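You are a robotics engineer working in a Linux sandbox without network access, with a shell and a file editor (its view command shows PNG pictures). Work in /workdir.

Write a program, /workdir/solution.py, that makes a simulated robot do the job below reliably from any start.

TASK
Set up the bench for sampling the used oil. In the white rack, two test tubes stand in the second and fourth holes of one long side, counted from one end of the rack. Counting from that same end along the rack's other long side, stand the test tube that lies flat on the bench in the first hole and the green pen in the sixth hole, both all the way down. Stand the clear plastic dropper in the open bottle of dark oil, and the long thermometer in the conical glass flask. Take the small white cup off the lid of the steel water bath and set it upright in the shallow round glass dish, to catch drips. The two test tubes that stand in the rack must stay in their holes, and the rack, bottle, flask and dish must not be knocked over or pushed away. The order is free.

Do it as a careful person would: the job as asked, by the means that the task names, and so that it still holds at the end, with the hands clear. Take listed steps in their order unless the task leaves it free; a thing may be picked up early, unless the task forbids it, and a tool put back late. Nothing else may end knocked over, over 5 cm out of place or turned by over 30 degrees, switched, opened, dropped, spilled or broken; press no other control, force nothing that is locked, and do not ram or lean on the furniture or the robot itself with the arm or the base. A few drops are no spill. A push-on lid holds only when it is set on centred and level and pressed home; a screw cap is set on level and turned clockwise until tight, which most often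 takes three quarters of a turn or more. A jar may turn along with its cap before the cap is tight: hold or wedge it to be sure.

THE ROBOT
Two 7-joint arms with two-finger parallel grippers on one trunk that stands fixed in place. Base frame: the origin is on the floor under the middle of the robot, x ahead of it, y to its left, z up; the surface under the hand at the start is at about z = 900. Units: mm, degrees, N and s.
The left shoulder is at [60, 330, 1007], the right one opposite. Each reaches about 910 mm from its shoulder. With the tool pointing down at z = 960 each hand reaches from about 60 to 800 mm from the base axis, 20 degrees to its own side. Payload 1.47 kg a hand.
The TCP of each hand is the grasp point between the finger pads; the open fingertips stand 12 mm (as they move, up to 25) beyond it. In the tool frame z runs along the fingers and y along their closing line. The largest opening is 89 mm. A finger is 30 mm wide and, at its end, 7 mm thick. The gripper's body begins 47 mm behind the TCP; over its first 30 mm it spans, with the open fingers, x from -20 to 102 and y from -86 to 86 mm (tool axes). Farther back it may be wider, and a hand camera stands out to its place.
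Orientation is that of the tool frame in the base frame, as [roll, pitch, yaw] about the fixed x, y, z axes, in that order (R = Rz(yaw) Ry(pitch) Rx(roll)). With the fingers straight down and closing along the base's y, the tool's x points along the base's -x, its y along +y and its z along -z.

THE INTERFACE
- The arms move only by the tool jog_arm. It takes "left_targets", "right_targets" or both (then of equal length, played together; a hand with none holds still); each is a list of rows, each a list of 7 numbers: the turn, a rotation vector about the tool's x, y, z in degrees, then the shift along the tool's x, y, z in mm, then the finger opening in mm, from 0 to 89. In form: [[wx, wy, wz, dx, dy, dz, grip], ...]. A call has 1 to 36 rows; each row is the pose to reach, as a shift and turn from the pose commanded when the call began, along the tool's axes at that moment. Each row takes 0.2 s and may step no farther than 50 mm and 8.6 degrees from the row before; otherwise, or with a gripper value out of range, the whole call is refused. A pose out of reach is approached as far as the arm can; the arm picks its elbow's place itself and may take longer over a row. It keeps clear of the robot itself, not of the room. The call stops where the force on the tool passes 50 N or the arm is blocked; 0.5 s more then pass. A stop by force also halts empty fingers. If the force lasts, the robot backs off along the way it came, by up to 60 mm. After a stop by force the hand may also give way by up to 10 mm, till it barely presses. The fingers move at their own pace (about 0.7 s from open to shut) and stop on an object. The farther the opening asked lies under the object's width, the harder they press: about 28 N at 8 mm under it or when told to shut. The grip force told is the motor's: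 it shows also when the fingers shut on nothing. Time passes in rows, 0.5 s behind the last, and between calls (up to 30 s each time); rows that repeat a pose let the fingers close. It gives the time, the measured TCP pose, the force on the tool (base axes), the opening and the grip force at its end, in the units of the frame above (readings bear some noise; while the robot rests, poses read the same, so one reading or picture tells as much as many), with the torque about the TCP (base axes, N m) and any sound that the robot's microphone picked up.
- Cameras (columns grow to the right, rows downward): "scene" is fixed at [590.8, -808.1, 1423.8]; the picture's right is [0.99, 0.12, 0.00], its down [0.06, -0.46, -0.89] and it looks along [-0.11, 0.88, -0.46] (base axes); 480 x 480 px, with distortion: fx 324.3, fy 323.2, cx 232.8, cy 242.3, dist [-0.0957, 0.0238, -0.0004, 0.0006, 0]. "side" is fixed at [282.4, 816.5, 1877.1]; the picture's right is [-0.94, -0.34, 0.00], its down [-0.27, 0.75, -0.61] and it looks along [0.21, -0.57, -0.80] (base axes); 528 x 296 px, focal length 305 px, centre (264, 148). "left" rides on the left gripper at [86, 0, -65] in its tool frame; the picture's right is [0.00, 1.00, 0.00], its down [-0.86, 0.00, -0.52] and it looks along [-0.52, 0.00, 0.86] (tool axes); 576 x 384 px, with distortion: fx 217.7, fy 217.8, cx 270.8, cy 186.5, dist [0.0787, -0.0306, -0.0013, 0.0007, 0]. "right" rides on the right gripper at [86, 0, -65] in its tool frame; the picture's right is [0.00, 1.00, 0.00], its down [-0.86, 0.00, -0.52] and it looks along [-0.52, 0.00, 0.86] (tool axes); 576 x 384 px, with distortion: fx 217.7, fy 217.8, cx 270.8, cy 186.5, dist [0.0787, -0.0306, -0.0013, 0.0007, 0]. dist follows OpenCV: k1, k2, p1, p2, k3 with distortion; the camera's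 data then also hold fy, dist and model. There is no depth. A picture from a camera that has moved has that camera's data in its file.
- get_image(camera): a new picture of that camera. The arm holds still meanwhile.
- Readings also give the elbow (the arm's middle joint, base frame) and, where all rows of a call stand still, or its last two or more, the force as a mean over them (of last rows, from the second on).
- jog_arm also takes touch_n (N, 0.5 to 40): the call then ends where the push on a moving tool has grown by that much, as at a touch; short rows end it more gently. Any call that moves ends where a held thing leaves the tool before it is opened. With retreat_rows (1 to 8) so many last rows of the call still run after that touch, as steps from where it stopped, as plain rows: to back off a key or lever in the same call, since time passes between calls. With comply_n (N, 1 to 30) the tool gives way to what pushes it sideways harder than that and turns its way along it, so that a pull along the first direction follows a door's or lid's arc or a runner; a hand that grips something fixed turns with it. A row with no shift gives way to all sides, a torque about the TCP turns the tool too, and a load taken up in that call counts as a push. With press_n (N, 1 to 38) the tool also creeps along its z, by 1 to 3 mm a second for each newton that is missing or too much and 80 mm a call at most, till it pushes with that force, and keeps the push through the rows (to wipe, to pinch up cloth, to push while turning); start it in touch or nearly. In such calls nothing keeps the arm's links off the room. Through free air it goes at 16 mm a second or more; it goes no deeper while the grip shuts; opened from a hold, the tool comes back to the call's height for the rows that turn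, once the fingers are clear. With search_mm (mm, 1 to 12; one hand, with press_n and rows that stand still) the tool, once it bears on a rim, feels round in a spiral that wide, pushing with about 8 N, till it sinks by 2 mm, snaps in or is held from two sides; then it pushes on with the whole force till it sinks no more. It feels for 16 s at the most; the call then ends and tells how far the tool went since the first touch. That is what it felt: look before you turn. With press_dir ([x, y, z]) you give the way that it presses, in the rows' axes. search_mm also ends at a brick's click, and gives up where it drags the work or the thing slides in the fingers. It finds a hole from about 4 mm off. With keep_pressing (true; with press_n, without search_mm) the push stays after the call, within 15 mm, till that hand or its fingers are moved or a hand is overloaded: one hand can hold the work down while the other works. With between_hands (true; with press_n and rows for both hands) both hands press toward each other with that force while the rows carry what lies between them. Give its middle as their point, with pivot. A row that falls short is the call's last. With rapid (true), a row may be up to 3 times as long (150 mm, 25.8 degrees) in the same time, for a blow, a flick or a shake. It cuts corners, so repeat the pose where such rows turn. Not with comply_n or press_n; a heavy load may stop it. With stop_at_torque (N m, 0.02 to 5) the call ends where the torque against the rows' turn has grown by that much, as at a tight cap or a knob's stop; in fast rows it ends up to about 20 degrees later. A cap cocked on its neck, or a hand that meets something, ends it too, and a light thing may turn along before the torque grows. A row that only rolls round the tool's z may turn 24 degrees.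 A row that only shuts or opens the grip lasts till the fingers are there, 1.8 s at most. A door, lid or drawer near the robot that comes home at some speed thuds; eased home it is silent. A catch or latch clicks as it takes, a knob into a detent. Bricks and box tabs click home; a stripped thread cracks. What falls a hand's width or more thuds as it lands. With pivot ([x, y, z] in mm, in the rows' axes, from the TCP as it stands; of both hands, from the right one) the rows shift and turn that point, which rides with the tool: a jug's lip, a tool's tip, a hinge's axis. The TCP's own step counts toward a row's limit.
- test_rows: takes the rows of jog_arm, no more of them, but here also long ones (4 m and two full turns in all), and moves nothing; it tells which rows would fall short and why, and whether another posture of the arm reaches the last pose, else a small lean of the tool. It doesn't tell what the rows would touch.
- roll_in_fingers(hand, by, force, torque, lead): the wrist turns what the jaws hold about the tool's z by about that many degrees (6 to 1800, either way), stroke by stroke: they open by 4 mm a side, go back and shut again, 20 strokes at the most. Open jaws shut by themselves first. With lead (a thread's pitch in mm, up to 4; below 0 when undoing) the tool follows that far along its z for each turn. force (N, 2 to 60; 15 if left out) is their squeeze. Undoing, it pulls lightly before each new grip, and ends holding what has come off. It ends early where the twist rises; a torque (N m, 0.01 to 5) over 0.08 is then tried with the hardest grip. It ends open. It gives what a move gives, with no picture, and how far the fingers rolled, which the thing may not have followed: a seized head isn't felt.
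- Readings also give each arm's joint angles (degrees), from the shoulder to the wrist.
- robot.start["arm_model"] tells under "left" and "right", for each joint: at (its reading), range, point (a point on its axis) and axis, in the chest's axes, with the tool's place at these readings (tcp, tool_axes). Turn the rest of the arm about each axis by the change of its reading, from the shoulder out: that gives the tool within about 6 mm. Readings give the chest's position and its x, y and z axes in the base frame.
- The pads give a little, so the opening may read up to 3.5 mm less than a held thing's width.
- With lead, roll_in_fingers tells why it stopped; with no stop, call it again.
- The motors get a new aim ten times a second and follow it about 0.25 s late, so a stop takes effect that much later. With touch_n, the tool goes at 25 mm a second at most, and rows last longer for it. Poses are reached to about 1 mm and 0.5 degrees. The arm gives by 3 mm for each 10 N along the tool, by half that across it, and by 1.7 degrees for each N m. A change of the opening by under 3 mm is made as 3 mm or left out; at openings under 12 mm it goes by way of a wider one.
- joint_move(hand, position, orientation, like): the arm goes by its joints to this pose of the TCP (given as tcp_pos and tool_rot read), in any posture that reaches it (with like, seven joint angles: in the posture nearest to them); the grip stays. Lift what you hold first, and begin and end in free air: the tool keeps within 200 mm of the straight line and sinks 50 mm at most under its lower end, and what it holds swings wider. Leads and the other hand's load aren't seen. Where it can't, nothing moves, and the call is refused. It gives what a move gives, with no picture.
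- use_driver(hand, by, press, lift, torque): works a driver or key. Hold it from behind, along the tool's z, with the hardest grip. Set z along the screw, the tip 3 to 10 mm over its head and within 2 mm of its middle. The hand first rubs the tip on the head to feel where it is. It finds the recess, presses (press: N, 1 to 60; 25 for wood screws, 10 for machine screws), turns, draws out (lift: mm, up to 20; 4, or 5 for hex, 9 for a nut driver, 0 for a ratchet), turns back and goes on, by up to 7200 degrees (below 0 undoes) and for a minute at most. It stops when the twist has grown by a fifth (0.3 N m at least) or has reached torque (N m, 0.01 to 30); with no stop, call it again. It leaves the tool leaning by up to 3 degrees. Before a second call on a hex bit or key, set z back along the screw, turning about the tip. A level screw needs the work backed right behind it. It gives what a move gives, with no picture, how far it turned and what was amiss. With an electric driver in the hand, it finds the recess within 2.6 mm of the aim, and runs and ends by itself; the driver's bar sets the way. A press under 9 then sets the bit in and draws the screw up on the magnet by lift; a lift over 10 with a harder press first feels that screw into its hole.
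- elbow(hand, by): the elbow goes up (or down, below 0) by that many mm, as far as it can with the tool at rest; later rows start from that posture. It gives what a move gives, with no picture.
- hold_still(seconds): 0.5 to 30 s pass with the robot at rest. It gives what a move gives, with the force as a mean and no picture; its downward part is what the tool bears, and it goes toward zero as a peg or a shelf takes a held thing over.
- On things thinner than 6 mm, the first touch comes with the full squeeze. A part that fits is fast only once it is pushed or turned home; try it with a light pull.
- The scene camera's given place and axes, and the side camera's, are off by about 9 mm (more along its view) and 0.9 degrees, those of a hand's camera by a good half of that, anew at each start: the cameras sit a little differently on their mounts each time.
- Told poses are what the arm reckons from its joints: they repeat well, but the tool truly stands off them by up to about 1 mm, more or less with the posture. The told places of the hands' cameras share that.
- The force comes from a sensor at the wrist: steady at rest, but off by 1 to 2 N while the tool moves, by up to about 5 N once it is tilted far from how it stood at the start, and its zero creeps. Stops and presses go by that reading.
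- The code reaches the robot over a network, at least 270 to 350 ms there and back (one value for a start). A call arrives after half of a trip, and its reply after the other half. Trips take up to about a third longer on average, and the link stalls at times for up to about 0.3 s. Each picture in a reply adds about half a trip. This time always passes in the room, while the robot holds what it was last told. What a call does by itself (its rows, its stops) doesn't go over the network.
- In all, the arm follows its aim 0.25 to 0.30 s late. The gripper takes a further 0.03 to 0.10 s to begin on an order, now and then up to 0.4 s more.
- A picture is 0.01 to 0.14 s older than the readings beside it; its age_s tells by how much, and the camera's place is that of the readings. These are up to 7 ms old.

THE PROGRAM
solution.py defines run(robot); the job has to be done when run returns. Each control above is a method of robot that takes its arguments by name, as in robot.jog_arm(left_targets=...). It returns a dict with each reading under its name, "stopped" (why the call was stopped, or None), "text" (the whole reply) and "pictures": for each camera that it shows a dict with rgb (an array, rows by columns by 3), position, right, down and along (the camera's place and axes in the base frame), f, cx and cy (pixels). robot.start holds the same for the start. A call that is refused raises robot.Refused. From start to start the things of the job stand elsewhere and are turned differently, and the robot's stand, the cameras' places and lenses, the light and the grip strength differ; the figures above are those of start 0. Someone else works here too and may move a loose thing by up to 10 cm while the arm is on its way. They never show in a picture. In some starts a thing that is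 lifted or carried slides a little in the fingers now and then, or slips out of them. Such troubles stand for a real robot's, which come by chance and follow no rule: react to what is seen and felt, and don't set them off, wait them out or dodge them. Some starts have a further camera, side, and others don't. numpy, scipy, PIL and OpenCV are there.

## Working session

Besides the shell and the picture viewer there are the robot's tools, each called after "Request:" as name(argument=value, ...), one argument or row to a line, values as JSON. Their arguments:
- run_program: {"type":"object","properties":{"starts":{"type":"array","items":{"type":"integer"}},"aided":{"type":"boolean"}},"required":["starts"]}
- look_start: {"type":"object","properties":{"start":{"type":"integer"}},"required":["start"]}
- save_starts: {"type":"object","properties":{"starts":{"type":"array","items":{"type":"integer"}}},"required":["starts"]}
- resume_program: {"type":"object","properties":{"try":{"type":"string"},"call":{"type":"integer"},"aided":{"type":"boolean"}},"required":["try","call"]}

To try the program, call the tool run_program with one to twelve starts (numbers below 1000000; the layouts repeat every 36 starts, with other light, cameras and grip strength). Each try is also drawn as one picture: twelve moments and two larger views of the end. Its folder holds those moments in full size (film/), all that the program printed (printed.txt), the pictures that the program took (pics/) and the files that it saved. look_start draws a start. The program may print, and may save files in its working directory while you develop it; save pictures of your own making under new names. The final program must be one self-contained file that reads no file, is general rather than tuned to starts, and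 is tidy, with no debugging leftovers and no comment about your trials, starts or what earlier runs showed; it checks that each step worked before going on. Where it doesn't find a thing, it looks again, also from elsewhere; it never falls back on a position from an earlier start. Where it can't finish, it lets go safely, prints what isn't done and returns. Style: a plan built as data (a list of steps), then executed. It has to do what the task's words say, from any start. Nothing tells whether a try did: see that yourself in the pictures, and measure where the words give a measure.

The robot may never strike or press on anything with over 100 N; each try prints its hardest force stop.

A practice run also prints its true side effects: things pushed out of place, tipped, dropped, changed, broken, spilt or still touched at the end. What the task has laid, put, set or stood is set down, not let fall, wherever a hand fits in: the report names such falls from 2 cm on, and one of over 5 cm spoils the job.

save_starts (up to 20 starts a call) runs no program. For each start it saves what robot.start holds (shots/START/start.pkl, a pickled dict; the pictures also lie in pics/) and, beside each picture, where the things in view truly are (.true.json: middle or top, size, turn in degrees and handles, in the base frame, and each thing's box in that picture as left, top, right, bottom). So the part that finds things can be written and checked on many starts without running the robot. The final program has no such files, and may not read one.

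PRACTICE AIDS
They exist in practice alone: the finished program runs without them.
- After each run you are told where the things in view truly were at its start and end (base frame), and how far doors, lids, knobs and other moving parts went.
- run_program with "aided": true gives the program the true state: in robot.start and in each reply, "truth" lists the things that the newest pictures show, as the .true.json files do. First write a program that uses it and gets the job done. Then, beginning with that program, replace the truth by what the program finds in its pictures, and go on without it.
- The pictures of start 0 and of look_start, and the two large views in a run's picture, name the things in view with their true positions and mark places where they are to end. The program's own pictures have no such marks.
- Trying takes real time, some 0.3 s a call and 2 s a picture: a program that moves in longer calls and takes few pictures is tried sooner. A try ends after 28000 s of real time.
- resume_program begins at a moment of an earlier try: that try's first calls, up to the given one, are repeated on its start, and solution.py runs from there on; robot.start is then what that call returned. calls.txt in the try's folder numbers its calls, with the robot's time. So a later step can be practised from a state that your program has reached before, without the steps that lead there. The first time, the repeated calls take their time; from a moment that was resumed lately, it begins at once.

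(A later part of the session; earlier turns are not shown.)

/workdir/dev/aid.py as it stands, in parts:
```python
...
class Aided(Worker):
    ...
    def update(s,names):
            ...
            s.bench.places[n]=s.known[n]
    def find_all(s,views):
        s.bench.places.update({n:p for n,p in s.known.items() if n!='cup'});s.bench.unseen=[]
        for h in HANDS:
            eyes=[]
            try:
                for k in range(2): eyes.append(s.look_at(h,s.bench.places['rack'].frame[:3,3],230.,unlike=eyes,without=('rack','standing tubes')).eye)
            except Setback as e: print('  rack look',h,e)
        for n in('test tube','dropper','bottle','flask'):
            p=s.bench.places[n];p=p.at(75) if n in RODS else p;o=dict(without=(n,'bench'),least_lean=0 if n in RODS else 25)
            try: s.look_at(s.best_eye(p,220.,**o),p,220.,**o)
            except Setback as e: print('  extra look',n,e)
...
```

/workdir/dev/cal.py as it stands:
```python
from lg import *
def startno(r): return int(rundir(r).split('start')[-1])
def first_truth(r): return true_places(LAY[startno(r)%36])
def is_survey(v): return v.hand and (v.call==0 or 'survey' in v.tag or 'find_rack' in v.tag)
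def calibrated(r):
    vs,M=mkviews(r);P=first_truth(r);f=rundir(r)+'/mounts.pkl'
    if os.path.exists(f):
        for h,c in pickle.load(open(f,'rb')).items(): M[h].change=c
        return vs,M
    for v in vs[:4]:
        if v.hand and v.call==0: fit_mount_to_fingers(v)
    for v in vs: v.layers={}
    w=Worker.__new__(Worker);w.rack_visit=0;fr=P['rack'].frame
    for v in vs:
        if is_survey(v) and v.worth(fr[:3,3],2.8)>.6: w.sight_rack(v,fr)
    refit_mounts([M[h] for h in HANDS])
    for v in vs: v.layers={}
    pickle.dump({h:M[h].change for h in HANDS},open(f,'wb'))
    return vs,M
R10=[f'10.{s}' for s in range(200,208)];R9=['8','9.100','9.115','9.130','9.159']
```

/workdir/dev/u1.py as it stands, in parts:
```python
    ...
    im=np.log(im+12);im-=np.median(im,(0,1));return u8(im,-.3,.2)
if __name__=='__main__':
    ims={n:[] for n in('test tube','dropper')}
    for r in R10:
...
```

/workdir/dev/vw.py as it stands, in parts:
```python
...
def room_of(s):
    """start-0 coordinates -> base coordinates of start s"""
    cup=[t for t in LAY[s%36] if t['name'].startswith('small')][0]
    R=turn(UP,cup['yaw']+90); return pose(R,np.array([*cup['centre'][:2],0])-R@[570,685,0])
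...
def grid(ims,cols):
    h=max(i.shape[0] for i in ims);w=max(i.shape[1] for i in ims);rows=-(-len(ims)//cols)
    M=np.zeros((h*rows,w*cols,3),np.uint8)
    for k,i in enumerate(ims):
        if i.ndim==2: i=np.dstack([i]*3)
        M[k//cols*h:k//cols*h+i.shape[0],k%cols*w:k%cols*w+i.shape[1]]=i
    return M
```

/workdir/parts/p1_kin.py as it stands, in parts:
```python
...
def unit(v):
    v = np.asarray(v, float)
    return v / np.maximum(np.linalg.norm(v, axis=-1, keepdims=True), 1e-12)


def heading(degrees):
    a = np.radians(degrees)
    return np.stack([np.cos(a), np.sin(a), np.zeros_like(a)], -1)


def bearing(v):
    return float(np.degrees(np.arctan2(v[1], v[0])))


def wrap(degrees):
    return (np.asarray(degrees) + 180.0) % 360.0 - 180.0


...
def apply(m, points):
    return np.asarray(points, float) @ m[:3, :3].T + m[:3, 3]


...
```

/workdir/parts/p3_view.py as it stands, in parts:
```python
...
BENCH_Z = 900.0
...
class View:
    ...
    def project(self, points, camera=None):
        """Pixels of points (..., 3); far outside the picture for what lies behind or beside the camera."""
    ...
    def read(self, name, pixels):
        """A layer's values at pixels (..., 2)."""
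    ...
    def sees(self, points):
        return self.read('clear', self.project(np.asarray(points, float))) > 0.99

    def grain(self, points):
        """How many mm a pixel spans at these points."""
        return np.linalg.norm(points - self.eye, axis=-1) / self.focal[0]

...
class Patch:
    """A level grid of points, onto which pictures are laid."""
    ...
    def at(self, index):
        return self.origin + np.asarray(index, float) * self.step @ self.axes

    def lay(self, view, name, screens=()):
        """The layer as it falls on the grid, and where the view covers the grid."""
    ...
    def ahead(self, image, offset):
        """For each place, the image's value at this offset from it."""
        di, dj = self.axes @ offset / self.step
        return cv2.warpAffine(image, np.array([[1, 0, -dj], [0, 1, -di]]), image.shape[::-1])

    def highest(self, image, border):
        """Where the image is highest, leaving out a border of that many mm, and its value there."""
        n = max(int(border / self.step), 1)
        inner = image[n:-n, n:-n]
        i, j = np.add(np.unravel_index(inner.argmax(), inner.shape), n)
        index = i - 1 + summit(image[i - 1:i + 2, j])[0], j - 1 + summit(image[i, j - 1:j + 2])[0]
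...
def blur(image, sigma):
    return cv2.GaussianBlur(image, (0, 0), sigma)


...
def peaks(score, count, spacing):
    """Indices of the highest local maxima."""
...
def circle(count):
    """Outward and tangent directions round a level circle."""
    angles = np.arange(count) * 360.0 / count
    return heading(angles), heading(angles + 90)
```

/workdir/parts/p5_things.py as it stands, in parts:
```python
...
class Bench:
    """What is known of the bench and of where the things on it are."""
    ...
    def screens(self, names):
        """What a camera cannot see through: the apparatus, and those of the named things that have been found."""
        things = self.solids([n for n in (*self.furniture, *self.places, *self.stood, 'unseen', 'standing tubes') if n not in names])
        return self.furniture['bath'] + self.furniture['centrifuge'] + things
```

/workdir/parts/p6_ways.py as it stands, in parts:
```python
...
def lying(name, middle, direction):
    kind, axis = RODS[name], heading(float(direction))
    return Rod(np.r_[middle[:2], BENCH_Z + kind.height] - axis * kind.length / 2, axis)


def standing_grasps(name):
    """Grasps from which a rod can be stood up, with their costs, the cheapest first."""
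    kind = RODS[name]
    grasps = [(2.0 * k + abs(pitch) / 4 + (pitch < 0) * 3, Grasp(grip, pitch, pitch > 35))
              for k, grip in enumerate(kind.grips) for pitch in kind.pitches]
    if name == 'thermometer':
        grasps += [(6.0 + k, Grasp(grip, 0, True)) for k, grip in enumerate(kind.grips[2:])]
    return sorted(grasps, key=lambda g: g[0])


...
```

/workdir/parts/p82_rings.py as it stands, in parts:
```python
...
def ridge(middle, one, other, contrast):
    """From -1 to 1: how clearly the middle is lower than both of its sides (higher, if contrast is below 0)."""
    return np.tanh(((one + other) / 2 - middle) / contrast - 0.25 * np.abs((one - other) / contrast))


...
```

```bash
cd /workdir; cat > parts/p83_rods.py <<'E'
# ---------------------------------------------------------------- finding rods

@dataclass(frozen=True)
class Stroke:
    """A line in a rod's look: along its 'sides', round it as a 'ring', or over an end as a 'cap'."""
    shape: str
    span: tuple         # from and to, in mm from the foot
    radius: float
    beside: float       # how far to each side of the line the ground is sampled
    layer: str
    contrast: float     # by how much the line is typically lower than that, in this layer
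    weight: float       # below 0: the line must not be there


# The first stroke of each rod is the one by which it is looked for over a wide area.
LOOKS = {
    'test tube': (Stroke('sides', (12, 143), 7.3, 2.6, 'light', 0.04, 5),
                  Stroke('ring', (149.5, 149.5), 8.3, 3.0, 'light', 0.08, 2),
                  Stroke('cap', (9, 2), 7.0, 3.0, 'light', 0.05, 1),
                  Stroke('sides', (-22, -3), 7.3, 2.6, 'light', 0.04, -1),
                  Stroke('sides', (155, 174), 7.3, 2.6, 'light', 0.04, -1)),
    'dropper': (Stroke('sides', (20, 105), 1.5, 6.0, 'light', 0.05, 3),
                Stroke('sides', (5, 20), 0.0, 4.0, 'light', 0.04, 1),
                Stroke('sides', (117, 145), 5.0, 3.0, 'light', 0.04, 2),
                Stroke('cap', (148, 154), 5.0, 3.5, 'light', 0.05, 0.5),
                Stroke('sides', (40, 148), 1.5, 9.0, 'green', -0.02, 2),
                Stroke('sides', (20, 100), 6.0, 3.0, 'light', 0.04, -1),
                Stroke('sides', (-20, -3), 0.0, 5.0, 'light', 0.05, -1),
                Stroke('sides', (159, 176), 0.0, 5.0, 'light', 0.05, -1)),
    'pen': (Stroke('sides', (55, 130), 1.0, 9.0, 'green', -0.2, 3),
            Stroke('sides', (22, 50), 1.0, 9.0, 'light', 0.7, 2),
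            Stroke('sides', (22, 48), 1.0, 9.0, 'green', -0.2, -1),
            Stroke('sides', (-8, 12), 0.0, 9.0, 'light', 0.7, -1),
            Stroke('sides', (139, 155), 0.0, 9.0, 'green', -0.2, -1)),
    'thermometer': (Stroke('sides', (25, 268), 4.5, 3.0, 'light', 0.08, 4),
                    Stroke('sides', (25, 268), 0.0, 8.0, 'warm', -0.05, 1),
                    Stroke('sides', (4, 14), 0.0, 8.0, 'green', 0.15, 2),
                    Stroke('sides', (275, 284), 3.0, 11.0, 'warm', -0.35, 2)),
}


@lru_cache(maxsize=None)
def probes(stroke):
    """A stroke's points: how far along the rod, and the offsets (across, toward the eye, lengthwise) of its
    middle and its two sides. The first half of them lie on one side of the rod, the second half on the other."""
    start, end = stroke.span
    if stroke.shape == 'sides':
        along_rod = np.linspace(start, end, 4 + int((end - start) / 7))
        outward = sideways = np.tile([1.0, 0, 0], (len(along_rod), 1))
    elif stroke.shape == 'ring':
        along_rod = np.full(6, start)
        outward, sideways = heading(np.array([-70.0, -45, -20, 20, 45, 70])), np.tile([0, 0, 1.0], (6, 1))
    else:
        along_rod = np.full(4, start)
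        outward = sideways = heading(np.array([25.0, 45, 65, 82]))[:, [0, 2, 1]] * [1, 1, np.sign(end - start)]
    offsets = stroke.radius * outward + np.multiply.outer([0, 1, -1], stroke.beside * sideways)
    return np.tile(along_rod, 2), np.concatenate([offsets, offsets * [-1, 1, 1]], 1)


def likeness(view, name, feet, axes, hidden=None):
    """For rod poses (n, 3): how much the view shows that rod there, and how much of it the view covers."""
    total = cover = 0.0
    for stroke in LOOKS[name]:
        along_rod, offsets = probes(stroke)
        points = feet[:, None] + along_rod[:, None] * axes[:, None]
        sight = unit(view.eye - points)
        across = unit(np.cross(axes[:, None], sight))
        lengthwise = np.cross(sight, across) if stroke.shape == 'cap' else axes[:, None]
        basis = (across, np.cross(across, axes[:, None]), lengthwise)
        pixels = view.project(points + sum(offsets[:, None, :, k, None] * basis[k] for k in range(3)))
        seen = (view.read('clear', pixels) > 0.99).all(0) * (1.0 if hidden is None else ~hidden(points))
        lines = np.maximum(ridge(*view.read(stroke.layer, pixels), stroke.contrast), -0.5) * seen
        halves = lines.reshape(len(feet), 2, -1).mean(2)
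        value = 0.5 * (halves.min(1) + halves.mean(1))
        total = total + stroke.weight * (value if stroke.weight > 0 else np.maximum(value, 0))
        cover = cover + max(stroke.weight, 0) * seen.mean(1)
    whole = sum(max(stroke.weight, 0) for stroke in LOOKS[name])
    return total / whole, cover / whole


def fit_lying(view, name, rod, slide, screens=()):
    """Refines a lying rod's place, found to about slide mm along it: the rod, its likeness and its cover."""
    half = RODS[name].length / 2
    middle, direction = rod.at(half), bearing(rod.axis)
    marks = np.arange(-half - slide - 40, half + slide + 40, 4.0)
    screened = view.screened(rod.at(half + marks), screens)

    def hidden(points):
        return np.interp((points - rod.at(half)) @ rod.axis, marks, screened) > 0.5

    fine, tilt = np.arange(-1.0, 1.1, 0.5), 75 / half
    stages = (([0], np.arange(-6.0, 6.1, 1.5), tilt * np.arange(-4.5, 4.6, 1.5)),
              (np.arange(-slide, slide + 0.1, 2.0), [0], [0]),
              ([0], 2 * fine, 1.6 * tilt * fine), (np.arange(-5.0, 5.1), [0], [0]), ([0], fine, 0.6 * tilt * fine))
    for stage in stages:
        ahead, aside, turned = np.array(list(product(*stage)), float).T
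        middles = middle + ahead[:, None] * heading(direction) + aside[:, None] * heading(direction + 90)
        axes = heading(direction + turned)
        score, cover = likeness(view, name, middles - half * axes, axes, hidden)
        best = np.argmax(score / (cover + 0.3) - 2e-4 * (np.abs(ahead) + np.abs(aside) + np.abs(turned)))
        middle, direction = middles[best], direction + turned[best]
    return lying(name, middle, direction), float(score[best]), float(cover[best])


def weigh_rod(views, name, rod, slide, screens):
    """What the best views make of a rod that may lie either way round: the rod, its score and its lead."""
    points = rod.at(np.linspace(0, RODS[name].length, 9))
    worths = [(view.worth(points, 3.4) * view.sees(points) * ~view.screened(points, screens)).mean() for view in views]
    order = [k for k in np.argsort(worths)[::-1][:3] if worths[k] > max(0.5 * max(worths), 0.1)]
    readings = [(0.0, rod)]
    for way in (rod, Rod(points[-1], -rod.axis)) if order else ():
        fits = [fit_lying(views[k], name, way, slide, screens) for k in order]
        weights = [worths[k] ** 2 for k in order]
        score = np.dot(weights, [fit[1] for fit in fits]) / (np.dot(weights, [fit[2] for fit in fits]) + 0.1)
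        readings.append((float(score), fits[np.argmax([w * fit[1] for w, fit in zip(weights, fits)])][0]))
    readings.sort(key=lambda reading: -reading[0])
    return readings[0][1], readings[0][0], readings[0][0] - readings[min(1, len(order))][0]


def line_maps(patch, view, stroke, directions, screens, allowed):
    """For each direction, how much each place looks like a piece of the stroke; and how much the view counts there."""
    image, cover = patch.lay(view, stroke.layer, screens)
    worth = np.float32(cv2.erode(cover * allowed, np.ones((5, 5))) * view.worth(patch.points, 3.6))
    maps = np.zeros((len(directions), *patch.shape), np.float32)
    x, y, width, height = cv2.boundingRect(np.uint8(worth > 0.2))
    window = np.s_[y:y + height, x:x + width]
    for k, direction in enumerate(directions if min(width, height) > 10 else ()):
        run, aside = heading(direction), heading(direction + 90)
        smooth = patch.mean_along(image[window], 24.0 * run)
        line = np.maximum(ridge(smooth, patch.ahead(smooth, stroke.beside * aside),
                                patch.ahead(smooth, -stroke.beside * aside), stroke.contrast), -0.3)
        if stroke.radius > 2:
            line = cv2.dilate(line, np.ones((2, 2)), anchor=(0, 0))
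            line = np.minimum(patch.ahead(line, stroke.radius * aside), patch.ahead(line, -stroke.radius * aside))
        maps[k][window] = patch.mean_along(line * worth[window], 60.0 * run)
    return maps, worth


def search_rod(views, name, centre, size, yaw, screens, allowed):
    """The likeliest lying rod within a patch about the centre: the rod, its score, and the lead of that way round."""
    kind, stroke = RODS[name], LOOKS[name][0]
    patch = Patch(np.r_[centre[:2], BENCH_Z + kind.height], size, 2.0, yaw)
    directions, free = np.arange(0.0, 180.0, 5.0), np.float32(allowed(patch.points))
    total, weight = np.zeros((len(directions), *patch.shape), np.float32), 0.15
    for view in views:
        maps, worth = line_maps(patch, view, stroke, directions, screens, free)
        total += [cv2.dilate(m, np.ones((3, 3))) * worth for m in maps]
        weight = weight + worth ** 2
    length = stroke.span[1] - stroke.span[0]
    score = np.array([patch.mean_along(m / weight, (length - 40) * heading(d)) for m, d in zip(total, directions)])
    found = []
    for i, j in peaks(score.max(0) * free, 5, 16):
        rod = lying(name, patch.at((i, j)), directions[score[:, i, j].argmax()])
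        found.append(weigh_rod(views, name, rod, 0.2 * kind.length + 20, screens))
    search_rod.dbg = patch, score.max(0) * free, found
    return max(found, key=lambda f: f[1])
E
python - <<'E'
import re
p='/workdir/parts/p3_view.py';s=open(p).read()
s=s.replace('''        return cv2.warpAffine(image, np.array([[1, 0, -dj], [0, 1, -di]]), image.shape[::-1])
''','''        return cv2.warpAffine(image, np.array([[1, 0, -dj], [0, 1, -di]]), image.shape[::-1])

    def mean_along(self, image, span):
        """For each place, the image's mean over a line of this span with its middle there."""
        image = (self.ahead(image, span / 4) + self.ahead(image, -span / 4)) / 2
        return image if np.linalg.norm(span) < 3.5 * self.step else self.mean_along(image, span / 2)
''')
open(p,'w').write(s)
E
cd dev; cat > u2.py <<'E'
from cal import *
def rerr(a,b,n):
    d=a.at(RODS[n].length/2)-b.at(RODS[n].length/2);return '%.0f,%.1f,%.1f'%(d@b.axis,d@np.cross(UP,b.axis),wrap(bearing(a.axis)-bearing(b.axis)))
if __name__=='__main__':
 for r in eval(sys.argv[1]):
    vs,M=calibrated(r);T=first_truth(r);B=Bench(room_of(startno(r)));yaw=bearing(B.frame[:3,0])
    sv=[v for v in vs if is_survey(v)];B.places.update({n:T[n] for n in('rack','bottle','flask','dish')})
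    out=[];t=time.time()
    for n in('pen','thermometer','dropper','test tube'):
        scr=B.screens(('rack','bottle','pen','thermometer','dropper'))
        ok=lambda P:(gap(np.concatenate([P,0*P[...,:1]],-1)[...,None,:],scr)>3)&((apply(np.linalg.inv(B.frame),P)[...,0]>BENCH_EDGE+3))
        s=n[:3]
        rod,sc,lead=search_rod(sv,n,apply(B.frame,[660,70,0]),(700,1100),yaw,scr,ok)
        F=search_rod.dbg[2];far=lambda f:np.linalg.norm(f[0].at(RODS[n].length/2)-T[n].at(RODS[n].length/2))>60
        s+=f' {rerr(rod,T[n],n)} {sc:.2f}({lead:.2f})/{max([f[1] for f in F if far(f)],default=0):.2f} #{[far(f) for f in F+[(T[n],)]].index(False)}'
        c=[v for v in vs if v.tag=='close '+n]
        if c:
            rod,sc,lead=search_rod(c,n,T[n].at(RODS[n].length/2),400,0,scr,ok);F=search_rod.dbg[2]
            s+=f' c {rerr(rod,T[n],n)} {sc:.2f}({lead:.2f})/{max([f[1] for f in F if far(f)],default=0):.2f}'
        out.append(s);B.places[n]=T[n]
    print(r,' | '.join(out),'%.0fs'%(time.time()-t),flush=True)
E
export OMP_NUM_THREADS=1; python u2.py "R10[:4]+R9[:2]" > o1.txt 2>&1 & python u2.py "R10[4:]+R9[2:]" > o2.txt 2>&1; wait; cat o1.txt o2.txt
```

```text
10.200 pen -4,-3.1,-0.1 0.80(0.28)/0.13 #0 c -2,-0.5,-0.1 0.82(0.54)/0.31 | the 6,0.5,0.0 0.68(0.30)/0.00 #0 c -1,-0.5,-0.2 0.69(0.33)/0.00 | dro 226,393.5,-90.8 0.43(0.29)/0.43 #5 c -1,0.1,-0.5 0.43(0.25)/0.15 | tes 1,-1.8,0.2 0.58(0.20)/0.23 #0 c -1,0.1,-0.7 0.35(0.14)/0.08 24s
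10.201 pen -0,-0.3,0.4 0.83(0.31)/0.22 #0 c -3,-1.4,0.7 0.82(0.57)/0.23 | the -1,-0.8,-0.2 0.61(0.27)/0.34 #0 c 0,-0.1,-0.2 0.67(0.31)/0.00 | dro -0,0.6,-0.1 0.48(0.23)/0.31 #4 c 1,1.1,-0.9 0.25(0.07)/0.10 | tes -1,-0.5,0.1 0.43(0.24)/0.00 #0 c -1,0.1,-0.3 0.33(0.06)/0.14 22s
10.202 pen -0,-0.7,-0.6 0.84(0.32)/0.29 #0 c 1,-1.7,-0.4 0.81(0.28)/0.30 | the 2,-2.0,0.4 0.51(0.25)/0.21 #0 c 1,-0.7,0.2 0.65(0.19)/0.00 | dro 304,-495.9,158.7 0.40(0.22)/0.40 #5 c -2,0.4,0.9 0.51(0.28)/0.15 | tes 0,1.6,0.1 0.31(0.05)/0.11 #0 c -0,0.8,-0.3 0.33(0.09)/0.15 23s
10.203 pen -0,-4.0,0.5 0.85(0.49)/0.13 #0 c -1,-2.6,1.5 0.83(0.51)/0.31 | the 1,-2.2,-0.5 0.68(0.29)/0.00 #0 c 2,-0.1,-0.3 0.76(0.34)/0.00 | dro 14,-562.3,144.0 0.32(0.15)/0.32 #5 c 258,-58.1,-51.3 0.43(0.19)/0.43 | tes -2,2.0,0.5 0.37(0.13)/0.00 #0 c -1,0.6,0.5 0.43(0.23)/0.24 24s
8 pen -4,-1.0,-0.9 0.85(0.54)/0.31 #0 | the 1,-0.4,-0.2 0.68(0.29)/0.34 #0 | dro -1,1.6,-176.3 0.45(0.12)/0.26 #3 | tes -1,0.8,0.5 0.27(0.04)/0.21 #0 16s
9.100 pen 2,-3.2,0.4 0.86(0.55)/0.26 #0 | the -3,1.7,-0.1 0.67(0.28)/0.03 #2 | dro 478,-258.3,166.1 0.28(0.11)/0.28 #5 | tes -2,0.0,-0.8 0.51(0.13)/0.13 #0 20s
10.204 pen -2,0.3,1.8 0.88(0.58)/0.17 #0 c -2,0.6,-1.4 0.83(0.48)/0.14 | the -1,1.0,0.0 0.75(0.29)/0.00 #0 c 1,0.5,-0.2 0.75(0.33)/0.00 | dro -37,-561.9,143.1 0.36(0.27)/0.36 #5 c -10,-0.3,-0.4 0.55(0.30)/0.25 | tes -1,-0.3,-0.1 0.49(0.16)/0.08 #0 c -1,1.1,0.2 0.51(0.09)/0.19 24s
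10.205 pen 2,-0.3,0.5 0.88(0.59)/0.31 #0 c 0,-0.7,-0.8 0.82(0.49)/0.31 | the 4,1.6,0.1 0.61(0.27)/0.00 #0 c 3,-0.4,-0.8 0.67(0.22)/0.00 | dro 1,-3.3,0.0 0.61(0.26)/0.44 #3 c 0,-0.5,-0.5 0.55(0.29)/0.00 | tes 25,0.0,178.3 0.11(0.01)/0.05 #0 c -68,-76.5,125.6 0.07(0.06)/0.07 24s
10.206 pen -2,-3.3,0.3 0.87(0.56)/0.14 #0 c 2,-3.2,1.2 0.83(0.30)/0.27 | the -0,1.8,-0.2 0.62(0.23)/0.36 #0 c 0,0.2,-0.2 0.73(0.33)/0.00 | dro -440,-354.5,77.7 0.41(0.25)/0.41 #5 c -2,-1.4,0.7 0.66(0.26)/0.14 | tes 0,2.4,-0.7 0.26(0.11)/0.13 #0 c 1,-0.9,0.9 0.16(0.03)/0.00 26s
10.207 pen 2,-1.3,-0.3 0.85(0.32)/0.22 #0 c -2,0.5,-1.0 0.80(0.62)/0.22 | the 1,2.3,-0.8 0.48(0.20)/0.07 #4 c 2,-0.0,-0.5 0.65(0.23)/0.37 | dro -425,-477.4,104.9 0.41(0.21)/0.41 #2 c -14,0.2,-0.1 0.28(0.16)/0.19 | tes -433,254.9,-166.9 0.21(0.15)/0.21 #5 c 122,68.2,22.1 0.07(0.04)/0.07 25s
9.115 pen -3,-0.7,-1.8 0.86(0.32)/0.29 #0 | the -0,0.4,-0.6 0.65(0.26)/0.00 #0 | dro 201,-31.5,36.4 0.25(0.03)/0.25 #5 | tes -1,-0.1,-0.2 0.48(0.03)/0.00 #0 19s
9.130 pen -0,-0.6,-2.1 0.86(0.32)/0.33 #0 | the -1,-1.3,0.4 0.71(0.31)/0.00 #0 | dro 305,-500.2,157.8 0.35(0.15)/0.35 #5 | tes 0,0.4,-0.2 0.47(0.10)/0.18 #0 19s
9.159 pen 2,0.2,-0.3 0.86(0.58)/0.09 #0 | the -2,-0.9,-0.5 0.69(0.29)/0.18 #0 | dro 274,-244.4,-9.6 0.21(0.09)/0.21 #5 | tes -1,2.3,-0.5 0.41(0.10)/0.00 #0 17s
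```

```bash
cd /workdir/dev; cat > u3.py <<'E'
from u2 import *
ims=[]
for r,n in eval(sys.argv[1]):
    vs,M=calibrated(r);T=first_truth(r);B=Bench(room_of(startno(r)));yaw=bearing(B.frame[:3,0])
    sv=[v for v in vs if is_survey(v)];B.places.update({k:T[k] for k in('rack','bottle','flask','dish','pen','thermometer','dropper') if k!=n})
    scr=B.screens(('rack','bottle','pen','thermometer','dropper'))
    ok=lambda P:(gap(np.concatenate([P,0*P[...,:1]],-1)[...,None,:],scr)>3)&((apply(np.linalg.inv(B.frame),P)[...,0]>BENCH_EDGE+3))
    search_rod(sv,n,apply(B.frame,[660,70,0]),(700,1100),yaw,scr,ok);P,S,F=search_rod.dbg
    im=cv2.cvtColor(u8(S,0,.6),cv2.COLOR_GRAY2BGR)
    ij=lambda p:tuple(int(x) for x in ((p-P.origin)@P.axes.T/P.step)[::-1])
    L=RODS[n].length;cv2.circle(im,ij(T[n].at(L/2)),22,(0,255,0))
    for k in('bottle','flask','dish'): cv2.circle(im,ij(T[k]),8,(255,128,0))
    for f in F: cv2.line(im,ij(f[0].foot),ij(f[0].at(L)),(0,0,255));cv2.putText(im,'%.2f'%f[1],ij(f[0].foot),0,.4,(0,255,255))
    ims.append(im)
cv2.imwrite('a.png',grid(ims,2))
E
python u3.py "[('10.200','dropper'),('10.204','dropper'),('10.205','test tube'),('10.207','test tube')]" && echo ok
```

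```text
ok
```

View /workdir/dev/a.png

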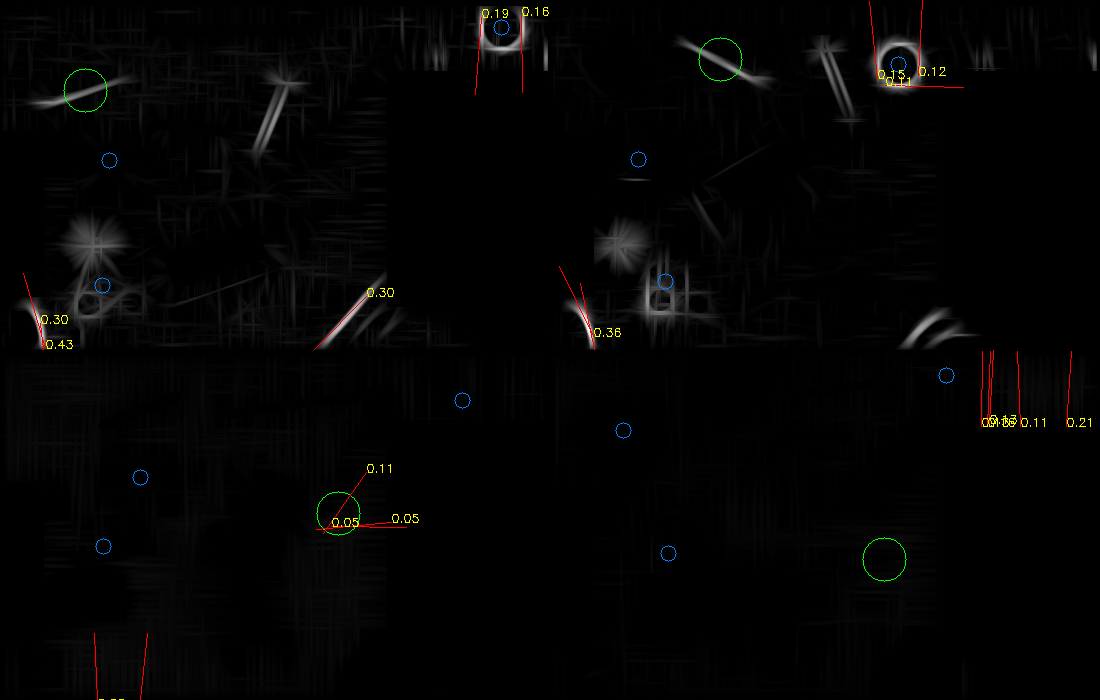

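```bash
cd /workdir/dev; python -c "import matplotlib; print(matplotlib.__version__)"; cat > u4.py <<'E'
from cal import *
n=sys.argv[1];u0,u1=eval(sys.argv[2]);ims=[]
for r in R10+R9[:4]:
    vs,M=calibrated(r);T=first_truth(r);rod=T[n];scr=Bench(room_of(startno(r))).screens(());pts=rod.at(np.linspace(0,150,6))
    sv=[v for v in vs if (is_survey(v) or v.tag=='close '+n or(v.hand and v.call<60 and 'find_all' in v.tag)) and v.sees(pts).all() and not v.screened(pts,scr).any()]
    sv.sort(key=lambda v:-v.worth(rod.at(75),5));im=np.full((200,330,3),255,np.uint8);cv2.line(im,(0,100),(330,100),(200,200,200))
    for x in(-8,0,8): cv2.line(im,(165+8*x,0),(165+8*x,200),(200,200,200))
    for v,col in zip(sv,((0,0,255),(0,160,0),(255,0,0))):
        w=np.arange(-20,20.1,.5);p=rod.at(np.arange(u0,u1,1.));ac=unit(np.cross(rod.axis,v.eye-p));px=v.project(p[None]+w[:,None,None]*ac[None])
        pr=v.read(sys.argv[3],px).mean(1);pr-=np.interp(w,[-17,17],[pr[:12].mean(),pr[-12:].mean()])
        cv2.polylines(im,[np.int32(np.c_[165+8*w,100-float(sys.argv[4])*pr])],False,col,1,cv2.LINE_AA)
    cv2.putText(im,r+' '+' '.join('%.1f'%v.grain(rod.at(75)) for v in sv[:3]),(3,12),0,.4,(0,0,0));ims.append(im)
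cv2.imwrite('a.png',grid(ims,4))
E
python u4.py "test tube" "20,135" light 1000 && echo ok
```

```text
okTraceback (most recent call last):
  File "<string>", line 1, in <module>
    import matplotlib; print(matplotlib.__version__)
    ^^^^^^^^^^^^^^^^^
ModuleNotFoundError: No module named 'matplotlib'
```

View /workdir/dev/a.png

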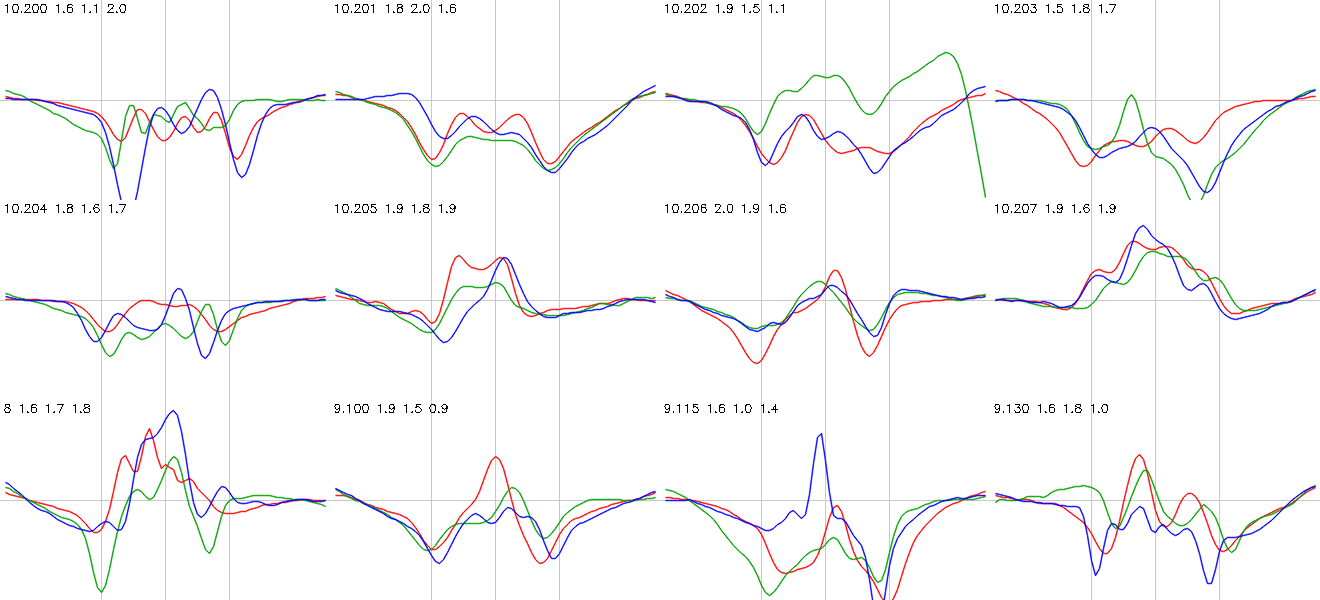

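```bash
cd /workdir/dev; python u4.py "dropper" "45,105" light 600 && cp a.png b1.png && python u4.py "dropper" "118,145" light 600 && cp a.png b2.png && python u4.py "dropper" "45,145" green 3000 && python -c "
import cv2,numpy as np
cv2.imwrite('a.png',np.vstack([cv2.resize(cv2.imread(f),None,fx=.7,fy=.55,interpolation=cv2.INTER_AREA) for f in('b1.png','b2.png','a.png')]))" && echo ok
```

```text
ok
```

View /workdir/dev/a.png

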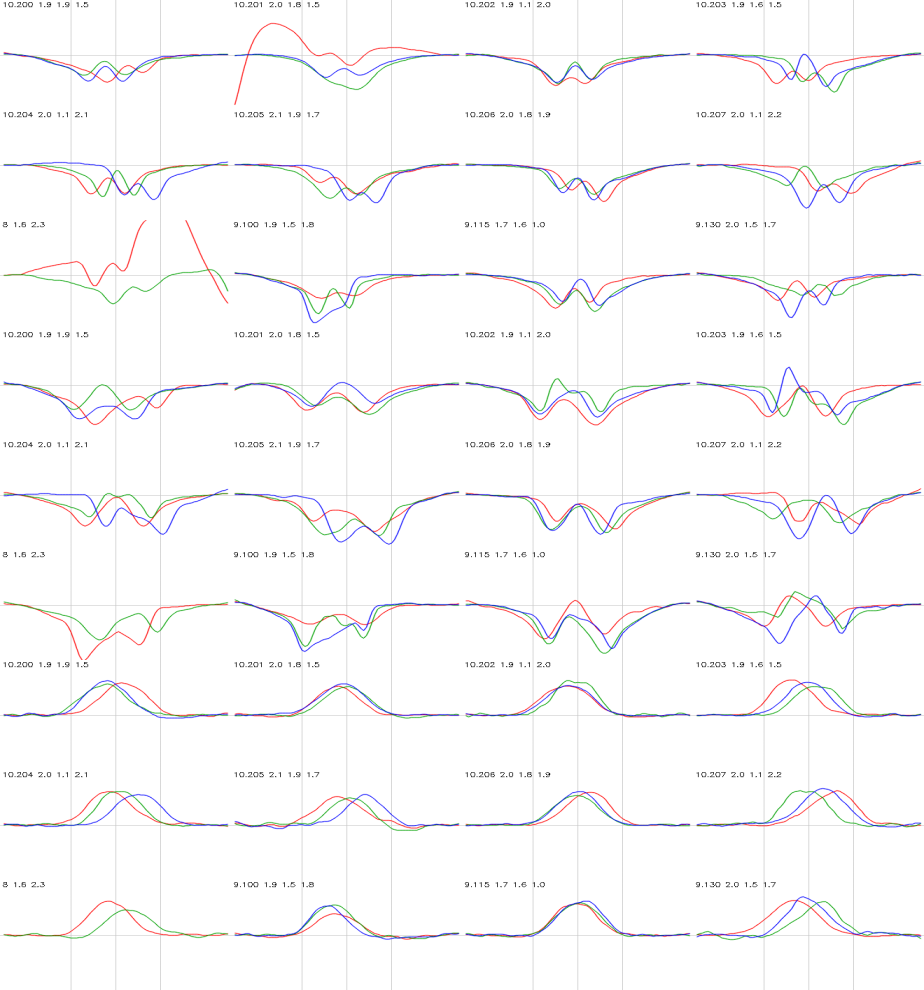

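```bash
cd /workdir; cat > parts/p83_rods.py <<'E'
# ---------------------------------------------------------------- finding rods

@dataclass(frozen=True)
class Stroke:
    """A line in a rod's look: a 'band' on its axis, its two 'sides', a 'ring' round it, or a 'cap' over an end."""
    shape: str
    span: tuple         # from and to, in mm from the foot
    radius: float
    beside: float       # how far to each side of the line the ground is sampled
    layer: str
    contrast: float     # by how much the line is typically lower than that, in this layer
    weight: float       # below 0: the line must not be there
    wide: bool = False  # whether it serves to look for the rod over a wide area


LOOKS = {
    'test tube': (Stroke('sides', (12, 143), 7.3, 3.0, 'light', 0.03, 3, True),
                  Stroke('band', (12, 143), 2.0, 7.6, 'light', -0.035, 3, True),
                  Stroke('ring', (149.5, 149.5), 8.3, 3.0, 'light', 0.07, 2.5),
                  Stroke('cap', (9, 2), 7.0, 3.0, 'light', 0.04, 1),
                  Stroke('band', (-18, -4), 2.0, 7.6, 'light', -0.035, -1),
                  Stroke('band', (156, 170), 2.0, 7.6, 'light', -0.035, -1)),
    'dropper': (Stroke('band', (30, 148), 1.0, 10.0, 'green', -0.016, 4, True),
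                Stroke('band', (6, 32), 0.5, 5.0, 'light', 0.04, 1),
                Stroke('band', (45, 105), 2.8, 7.0, 'light', 0.04, 1.5),
                Stroke('sides', (117, 145), 5.3, 3.5, 'light', 0.04, 2),
                Stroke('cap', (148, 154), 5.0, 3.5, 'light', 0.05, 1),
                Stroke('band', (-18, -3), 0.5, 5.0, 'light', 0.05, -0.7),
                Stroke('band', (160, 176), 1.0, 10.0, 'green', -0.016, -1)),
    'pen': (Stroke('band', (55, 130), 2.0, 9.0, 'green', -0.25, 3, True),
            Stroke('band', (21, 51), 2.5, 8.0, 'light', 0.9, 2),
            Stroke('band', (22, 48), 1.0, 9.0, 'green', -0.2, -1),
            Stroke('band', (-4, 14), 0.0, 9.0, 'light', 0.9, -1),
            Stroke('band', (138, 152), 0.0, 9.0, 'green', -0.25, -1)),
    'thermometer': (Stroke('sides', (25, 268), 4.5, 3.0, 'light', 0.08, 4, True),
                    Stroke('band', (25, 268), 0.0, 8.0, 'warm', -0.05, 1, True),
                    Stroke('band', (4, 14), 1.0, 8.0, 'green', 0.15, 2),
                    Stroke('band', (275, 284), 3.0, 11.0, 'warm', -0.35, 2)),
}
PIECE = 5  # so many neighbouring points of a stroke are averaged against the picture's grain


@lru_cache(maxsize=None)
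def probes(stroke):
    """A stroke's points: how far along the rod, and the offsets (across, toward the eye, lengthwise) of its
    middle and its two sides. The first half of them lie on one side of the rod, the second half on the other."""
    start, end = stroke.span
    along_rod = np.full(PIECE, start)
    if stroke.shape == 'ring':
        outward, sideways = heading(np.linspace(-60.0, 60.0, PIECE)), UP[None]
    elif stroke.shape == 'cap':
        outward = sideways = heading(np.linspace(20.0, 84.0, PIECE))[:, [0, 2, 1]] * [1, 1, np.sign(end - start)]
    else:
        along_rod = np.linspace(start, end, PIECE * (1 + int((end - start) / 24)))
        outward = sideways = heading(0.0 * along_rod)
    offsets = stroke.radius * outward + np.multiply.outer([0, 1, -1], stroke.beside * sideways)
    if stroke.shape == 'band':
        offsets[1:] -= stroke.radius * outward
    return np.tile(along_rod, 2), np.concatenate([offsets, offsets * [-1, 1, 1]], 1)


def likeness(view, name, feet, axes, hidden=None):
    """For rod poses (n, 3): how much the view shows that rod there, and how much of it the view covers."""
    total = cover = 0.0
    for stroke in LOOKS[name]:
        along_rod, offsets = probes(stroke)
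        points = feet[:, None] + along_rod[:, None] * axes[:, None]
        sight = unit(view.eye - points)
        across = unit(np.cross(axes[:, None], sight))
        lengthwise = np.cross(sight, across) if stroke.shape == 'cap' else axes[:, None]
        basis = (across, np.cross(across, axes[:, None]), lengthwise)
        pixels = view.project(points + sum(offsets[:, None, :, k, None] * basis[k] for k in range(3)))
        seen = (view.read('clear', pixels) > 0.99).all(0) & (True if hidden is None else ~hidden(points))
        pieces = (len(feet), 2, -1, PIECE)
        values = (view.read(stroke.layer, pixels) * seen).reshape(3, *pieces).mean(-1)
        share = seen.reshape(pieces).mean(-1)
        halves = (np.maximum(ridge(*values / (share + 1e-6), stroke.contrast), -0.5) * share).mean(2)
        value = 0.5 * (halves.min(1) + halves.mean(1))
        total = total + stroke.weight * (value if stroke.weight > 0 else np.maximum(value, 0))
        cover = cover + max(stroke.weight, 0) * seen.mean(1)
    whole = sum(max(stroke.weight, 0) for stroke in LOOKS[name])
    return total / whole, cover / whole


def fit_lying(view, name, rod, slide, screens=()):
    """Refines a lying rod's place, found to about slide mm along it: the rod, its likeness and its cover."""
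    half = RODS[name].length / 2
    middle, direction = rod.at(half), bearing(rod.axis)
    marks = np.arange(-half - slide - 40, half + slide + 40, 4.0)
    screened = view.screened(rod.at(half + marks), screens)

    def hidden(points):
        return np.interp((points - rod.at(half)) @ rod.axis, marks, screened) > 0.5

    fine, tilt = np.arange(-1.0, 1.1, 0.5), 75 / half
    stages = (([0], np.arange(-6.0, 6.1, 1.5), tilt * np.arange(-4.5, 4.6, 1.5)),
              (np.arange(-slide, slide + 0.1, 1.5), [0], [0]),
              ([0], 2 * fine, 1.6 * tilt * fine), (np.arange(-8.0, 8.1), [0], [0]), ([0], fine, 0.6 * tilt * fine))
    for stage in stages:
        ahead, aside, turned = np.array(list(product(*stage)), float).T
        middles = middle + ahead[:, None] * heading(direction) + aside[:, None] * heading(direction + 90)
        axes = heading(direction + turned)
        score, cover = likeness(view, name, middles - half * axes, axes, hidden)
        best = np.argmax(score / (cover + 0.3) - 2e-4 * (np.abs(ahead) + np.abs(aside) + np.abs(turned)))
        middle, direction = middles[best], direction + turned[best]
    return lying(name, middle, direction), float(score[best]), float(cover[best])


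def weigh_rod(views, name, rod, slide, screens):
    """What the best views make of a rod that may lie either way round: the rod, its score and its lead."""
    points = rod.at(np.linspace(0, RODS[name].length, 9))
    worths = [view.worth(points, 4.0).mean() * (view.sees(points) & ~view.screened(points, screens)).mean() ** 2
              for view in views]
    order = [k for k in np.argsort(worths)[::-1][:4] if worths[k] > max(0.5 * max(worths), 0.1)]
    readings = [(0.0, rod)]
    for way in (rod, Rod(points[-1], -rod.axis)) if order else ():
        fits = [fit_lying(views[k], name, way, slide, screens) for k in order]
        weights = [worths[k] ** 2 for k in order]
        score = np.dot(weights, [fit[1] for fit in fits]) / (np.dot(weights, [fit[2] for fit in fits]) + 0.1)
        readings.append((float(score), fits[np.argmax([w * fit[1] for w, fit in zip(weights, fits)])][0]))
    readings.sort(key=lambda reading: -reading[0])
    return readings[0][1], readings[0][0], readings[0][0] - readings[min(1, len(order))][0]


def line_maps(patch, view, strokes, directions, screens, allowed):
    """For each direction, how much each place looks like a piece of the rod; and how much the view counts there."""
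    cover = patch.lay(view, 'light', screens)[1] * allowed
    worth = np.float32(cv2.erode(cover, np.ones((5, 5))) * view.worth(patch.points, 3.6))
    maps = np.zeros((len(directions), *patch.shape), np.float32)
    x, y, width, height = cv2.boundingRect(np.uint8(worth > 0.2))
    window = np.s_[y:y + height, x:x + width]
    for stroke in strokes if min(width, height) > 10 else ():
        image = patch.lay(view, stroke.layer)[0][window]
        image = blur(image, 1.0) if stroke.shape == 'band' else image
        for k, direction in enumerate(directions):
            smooth, aside = patch.mean_along(image, 24.0 * heading(direction)), heading(direction + 90)
            line = np.maximum(ridge(smooth, patch.ahead(smooth, stroke.beside * aside),
                                    patch.ahead(smooth, -stroke.beside * aside), stroke.contrast), -0.3)
            if stroke.shape == 'sides':
                line = np.minimum(patch.ahead(line, stroke.radius * aside), patch.ahead(line, -stroke.radius * aside))
            maps[k][window] += line * worth[window] / len(strokes)
    for k, direction in enumerate(directions if min(width, height) > 10 else ()):
        maps[k][window] = cv2.dilate(patch.mean_along(maps[k][window], 60.0 * heading(direction)), np.ones((3, 3)))
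    return maps, worth


def search_rod(views, name, centre, size, yaw, screens, allowed):
    """The likeliest lying rod within a patch about the centre: the rod, its score, and the lead of that way round."""
    kind, strokes = RODS[name], [stroke for stroke in LOOKS[name] if stroke.wide]
    patch = Patch(np.r_[centre[:2], BENCH_Z + kind.height], size, 2.0, yaw)
    directions, free = np.arange(0.0, 180.0, 5.0), np.float32(allowed(patch.points))
    total, weight = np.zeros((len(directions), *patch.shape), np.float32), 0.15
    for view in views:
        maps, worth = line_maps(patch, view, strokes, directions, screens, free)
        total += maps * worth
        weight = weight + worth ** 2
    length = strokes[0].span[1] - strokes[0].span[0]
    score = np.array([patch.mean_along(m / weight, (length - 40) * heading(d)) for m, d in zip(total, directions)])
    found = []
    for i, j in peaks(score.max(0) * free, 5, 20):
        rod = lying(name, patch.at((i, j)), directions[score[:, i, j].argmax()])
        found.append(weigh_rod(views, name, rod, 0.2 * kind.length + 10, screens))
    search_rod.dbg = patch, score.max(0) * free, found
    return max(found, key=lambda f: f[1])
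E
cd dev; sed -i "s/B.screens(('rack','bottle','pen','thermometer','dropper'))/B.screens(('rack','bottle','dish','pen','thermometer','dropper'))/" u2.py u3.py
export OMP_NUM_THREADS=1; python u2.py "R10[:4]+R9[:2]" > o1.txt 2>&1 & python u2.py "R10[4:]+R9[2:]" > o2.txt 2>&1; wait; cat o1.txt o2.txt | sed 's/ #0//g'
```

```text
10.200 pen -4,-2.7,-0.1 0.72(0.34)/0.11 c 2,-0.4,1.3 0.73(0.22)/0.32 | the 6,0.5,0.0 0.71(0.32)/0.00 c 0,-0.5,-0.2 0.73(0.33)/0.00 | dro -0,1.7,-0.4 0.65(0.28)/0.26 c -1,0.9,-1.1 0.70(0.27)/0.27 | tes -61,557.7,18.4 0.17(0.09)/0.17 #5 c 224,6.0,-65.7 0.32(0.32)/0.32 30s
10.201 pen -1,-1.3,0.3 0.72(0.28)/0.09 c -1,-1.2,0.3 0.74(0.31)/0.19 | the 0,0.9,-0.2 0.55(0.27)/0.00 c 2,-0.2,-0.2 0.70(0.32)/0.00 | dro -2,-0.0,1.0 0.70(0.36)/0.07 c 0,0.4,-0.1 0.58(0.29)/0.11 | tes -272,202.0,-21.0 0.31(0.03)/0.31 #5 c 91,80.5,-19.8 0.40(0.09)/0.40 28s
10.202 pen -1,-0.9,-0.9 0.74(0.28)/0.09 c -1,-1.6,-1.2 0.74(0.24)/0.20 | the -2,3.4,-0.2 0.54(0.29)/0.00 c 0,-1.0,0.2 0.68(0.22)/0.00 | dro -6,1.5,0.4 0.71(0.37)/0.08 c -1,1.1,0.3 0.72(0.38)/0.22 | tes -611,-79.4,16.8 0.33(0.07)/0.33 #5 c -100,100.7,16.0 0.41(0.06)/0.41 28s
10.203 pen 2,-3.5,0.2 0.76(0.27)/0.38 c 1,-1.6,-0.2 0.78(0.26)/0.09 | the 1,-2.1,-0.5 0.69(0.30)/0.00 c 2,0.2,-0.3 0.80(0.34)/0.00 | dro 3,-1.5,0.9 0.70(0.34)/0.25 c 1,0.8,-0.2 0.67(0.37)/0.25 | tes 113,-428.1,129.8 0.31(0.04)/0.31 #5 c -140,-124.5,128.4 0.48(0.15)/0.48 27s
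8 pen -2,-1.4,0.1 0.79(0.28)/0.10 | the 2,-0.2,-0.4 0.72(0.31)/0.00 | dro -1,1.7,-0.8 0.69(0.34)/0.13 | tes 347,-22.2,115.3 0.34(0.02)/0.34 #5 20s
9.100 pen 1,-2.8,-0.2 0.77(0.27)/0.10 | the -1,2.7,0.2 0.69(0.29)/0.00 | dro 2,2.5,-0.1 0.80(0.39)/0.08 | tes -51,-98.1,23.5 0.34(0.01)/0.34 #5 24s
10.204 pen 2,-1.6,-0.2 0.82(0.29)/0.12 c -1,-0.6,1.0 0.79(0.26)/0.34 | the -0,1.0,0.0 0.78(0.31)/0.00 c 2,0.5,-0.2 0.78(0.34)/0.00 | dro 1,1.1,-0.9 0.77(0.37)/0.32 c -0,-0.4,-0.2 0.73(0.37)/0.26 | tes 128,-87.3,71.7 0.35(0.01)/0.35 #5 c 194,75.9,-111.7 0.39(0.02)/0.39 29s
10.205 pen 2,0.3,-0.3 0.80(0.24)/0.10 c -1,-0.4,-1.4 0.75(0.26)/0.15 | the 5,1.5,-0.1 0.64(0.30)/0.00 c 3,-0.1,-0.6 0.70(0.23)/0.00 | dro -1,-3.2,0.1 0.73(0.34)/0.24 c 0,-0.4,-0.5 0.77(0.43)/0.00 | tes -157,702.1,32.9 0.23(0.14)/0.23 #5 c 117,185.3,-50.3 0.16(0.02)/0.16 30s
10.206 pen 0,-2.7,-0.4 0.78(0.27)/0.10 c -1,-2.1,0.2 0.77(0.27)/0.10 | the 2,1.2,-0.3 0.68(0.26)/0.00 c 2,0.3,-0.2 0.76(0.33)/0.00 | dro -3,-0.1,-0.3 0.79(0.37)/0.12 c -2,-1.6,1.0 0.81(0.40)/0.23 | tes 18,-261.5,175.3 0.29(0.01)/0.29 #5 c 180,-103.9,-137.0 0.00(0.05)/0.00 31s
10.207 pen 2,0.1,0.5 0.74(0.27)/0.09 c 36,-1.4,176.6 0.43(0.12)/0.05 | the 1,-3.3,-0.4 0.54(0.22)/0.00 c 2,0.1,-0.5 0.66(0.22)/0.00 | dro 1,-5.5,1.7 0.71(0.29)/0.17 c -1,0.5,0.2 0.57(0.27)/0.07 | tes 312,-66.5,-69.8 0.03(0.01)/0.03 #5 c 228,-66.3,-68.5 0.03(0.02)/0.03 28s
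9.115 pen -1,-0.4,0.9 0.81(0.29)/0.08 | the 0,0.2,-0.6 0.65(0.30)/0.00 | dro 1,-1.1,0.6 0.75(0.37)/0.29 | tes 182,-276.5,165.4 0.31(0.01)/0.31 #5 22s
9.130 pen 1,-0.6,-1.4 0.78(0.32)/0.11 | the -0,-1.3,0.4 0.72(0.31)/0.00 | dro -1,0.1,1.5 0.78(0.41)/0.35 | tes -53,117.7,16.2 0.36(0.05)/0.36 #5 23s
9.159 pen 1,0.1,-1.8 0.70(0.21)/0.07 | the -2,-1.0,-0.6 0.67(0.32)/0.00 | dro -1,-2.1,1.7 0.75(0.36)/0.13 | tes 349,-346.6,6.2 0.41(0.03)/0.41 #5 19s
```

```bash
cd /workdir/dev; python - <<'E'
p='/workdir/parts/p82_rings.py';s=open(p).read()
s=s.replace("    return np.tanh(((one + other) / 2 - middle) / contrast - 0.25 * np.abs((one - other) / contrast))","""    step = np.abs((one - other) / contrast)
    return np.tanh(((one + other) / 2 - middle) / contrast - np.maximum(0.25 * step, 0.6 * step - 0.7))""")
open(p,'w').write(s)
E
python u3.py "[('10.200','test tube'),('10.204','test tube'),('10.205','test tube'),('10.207','test tube')]" && echo ok
```

```text
ok
```

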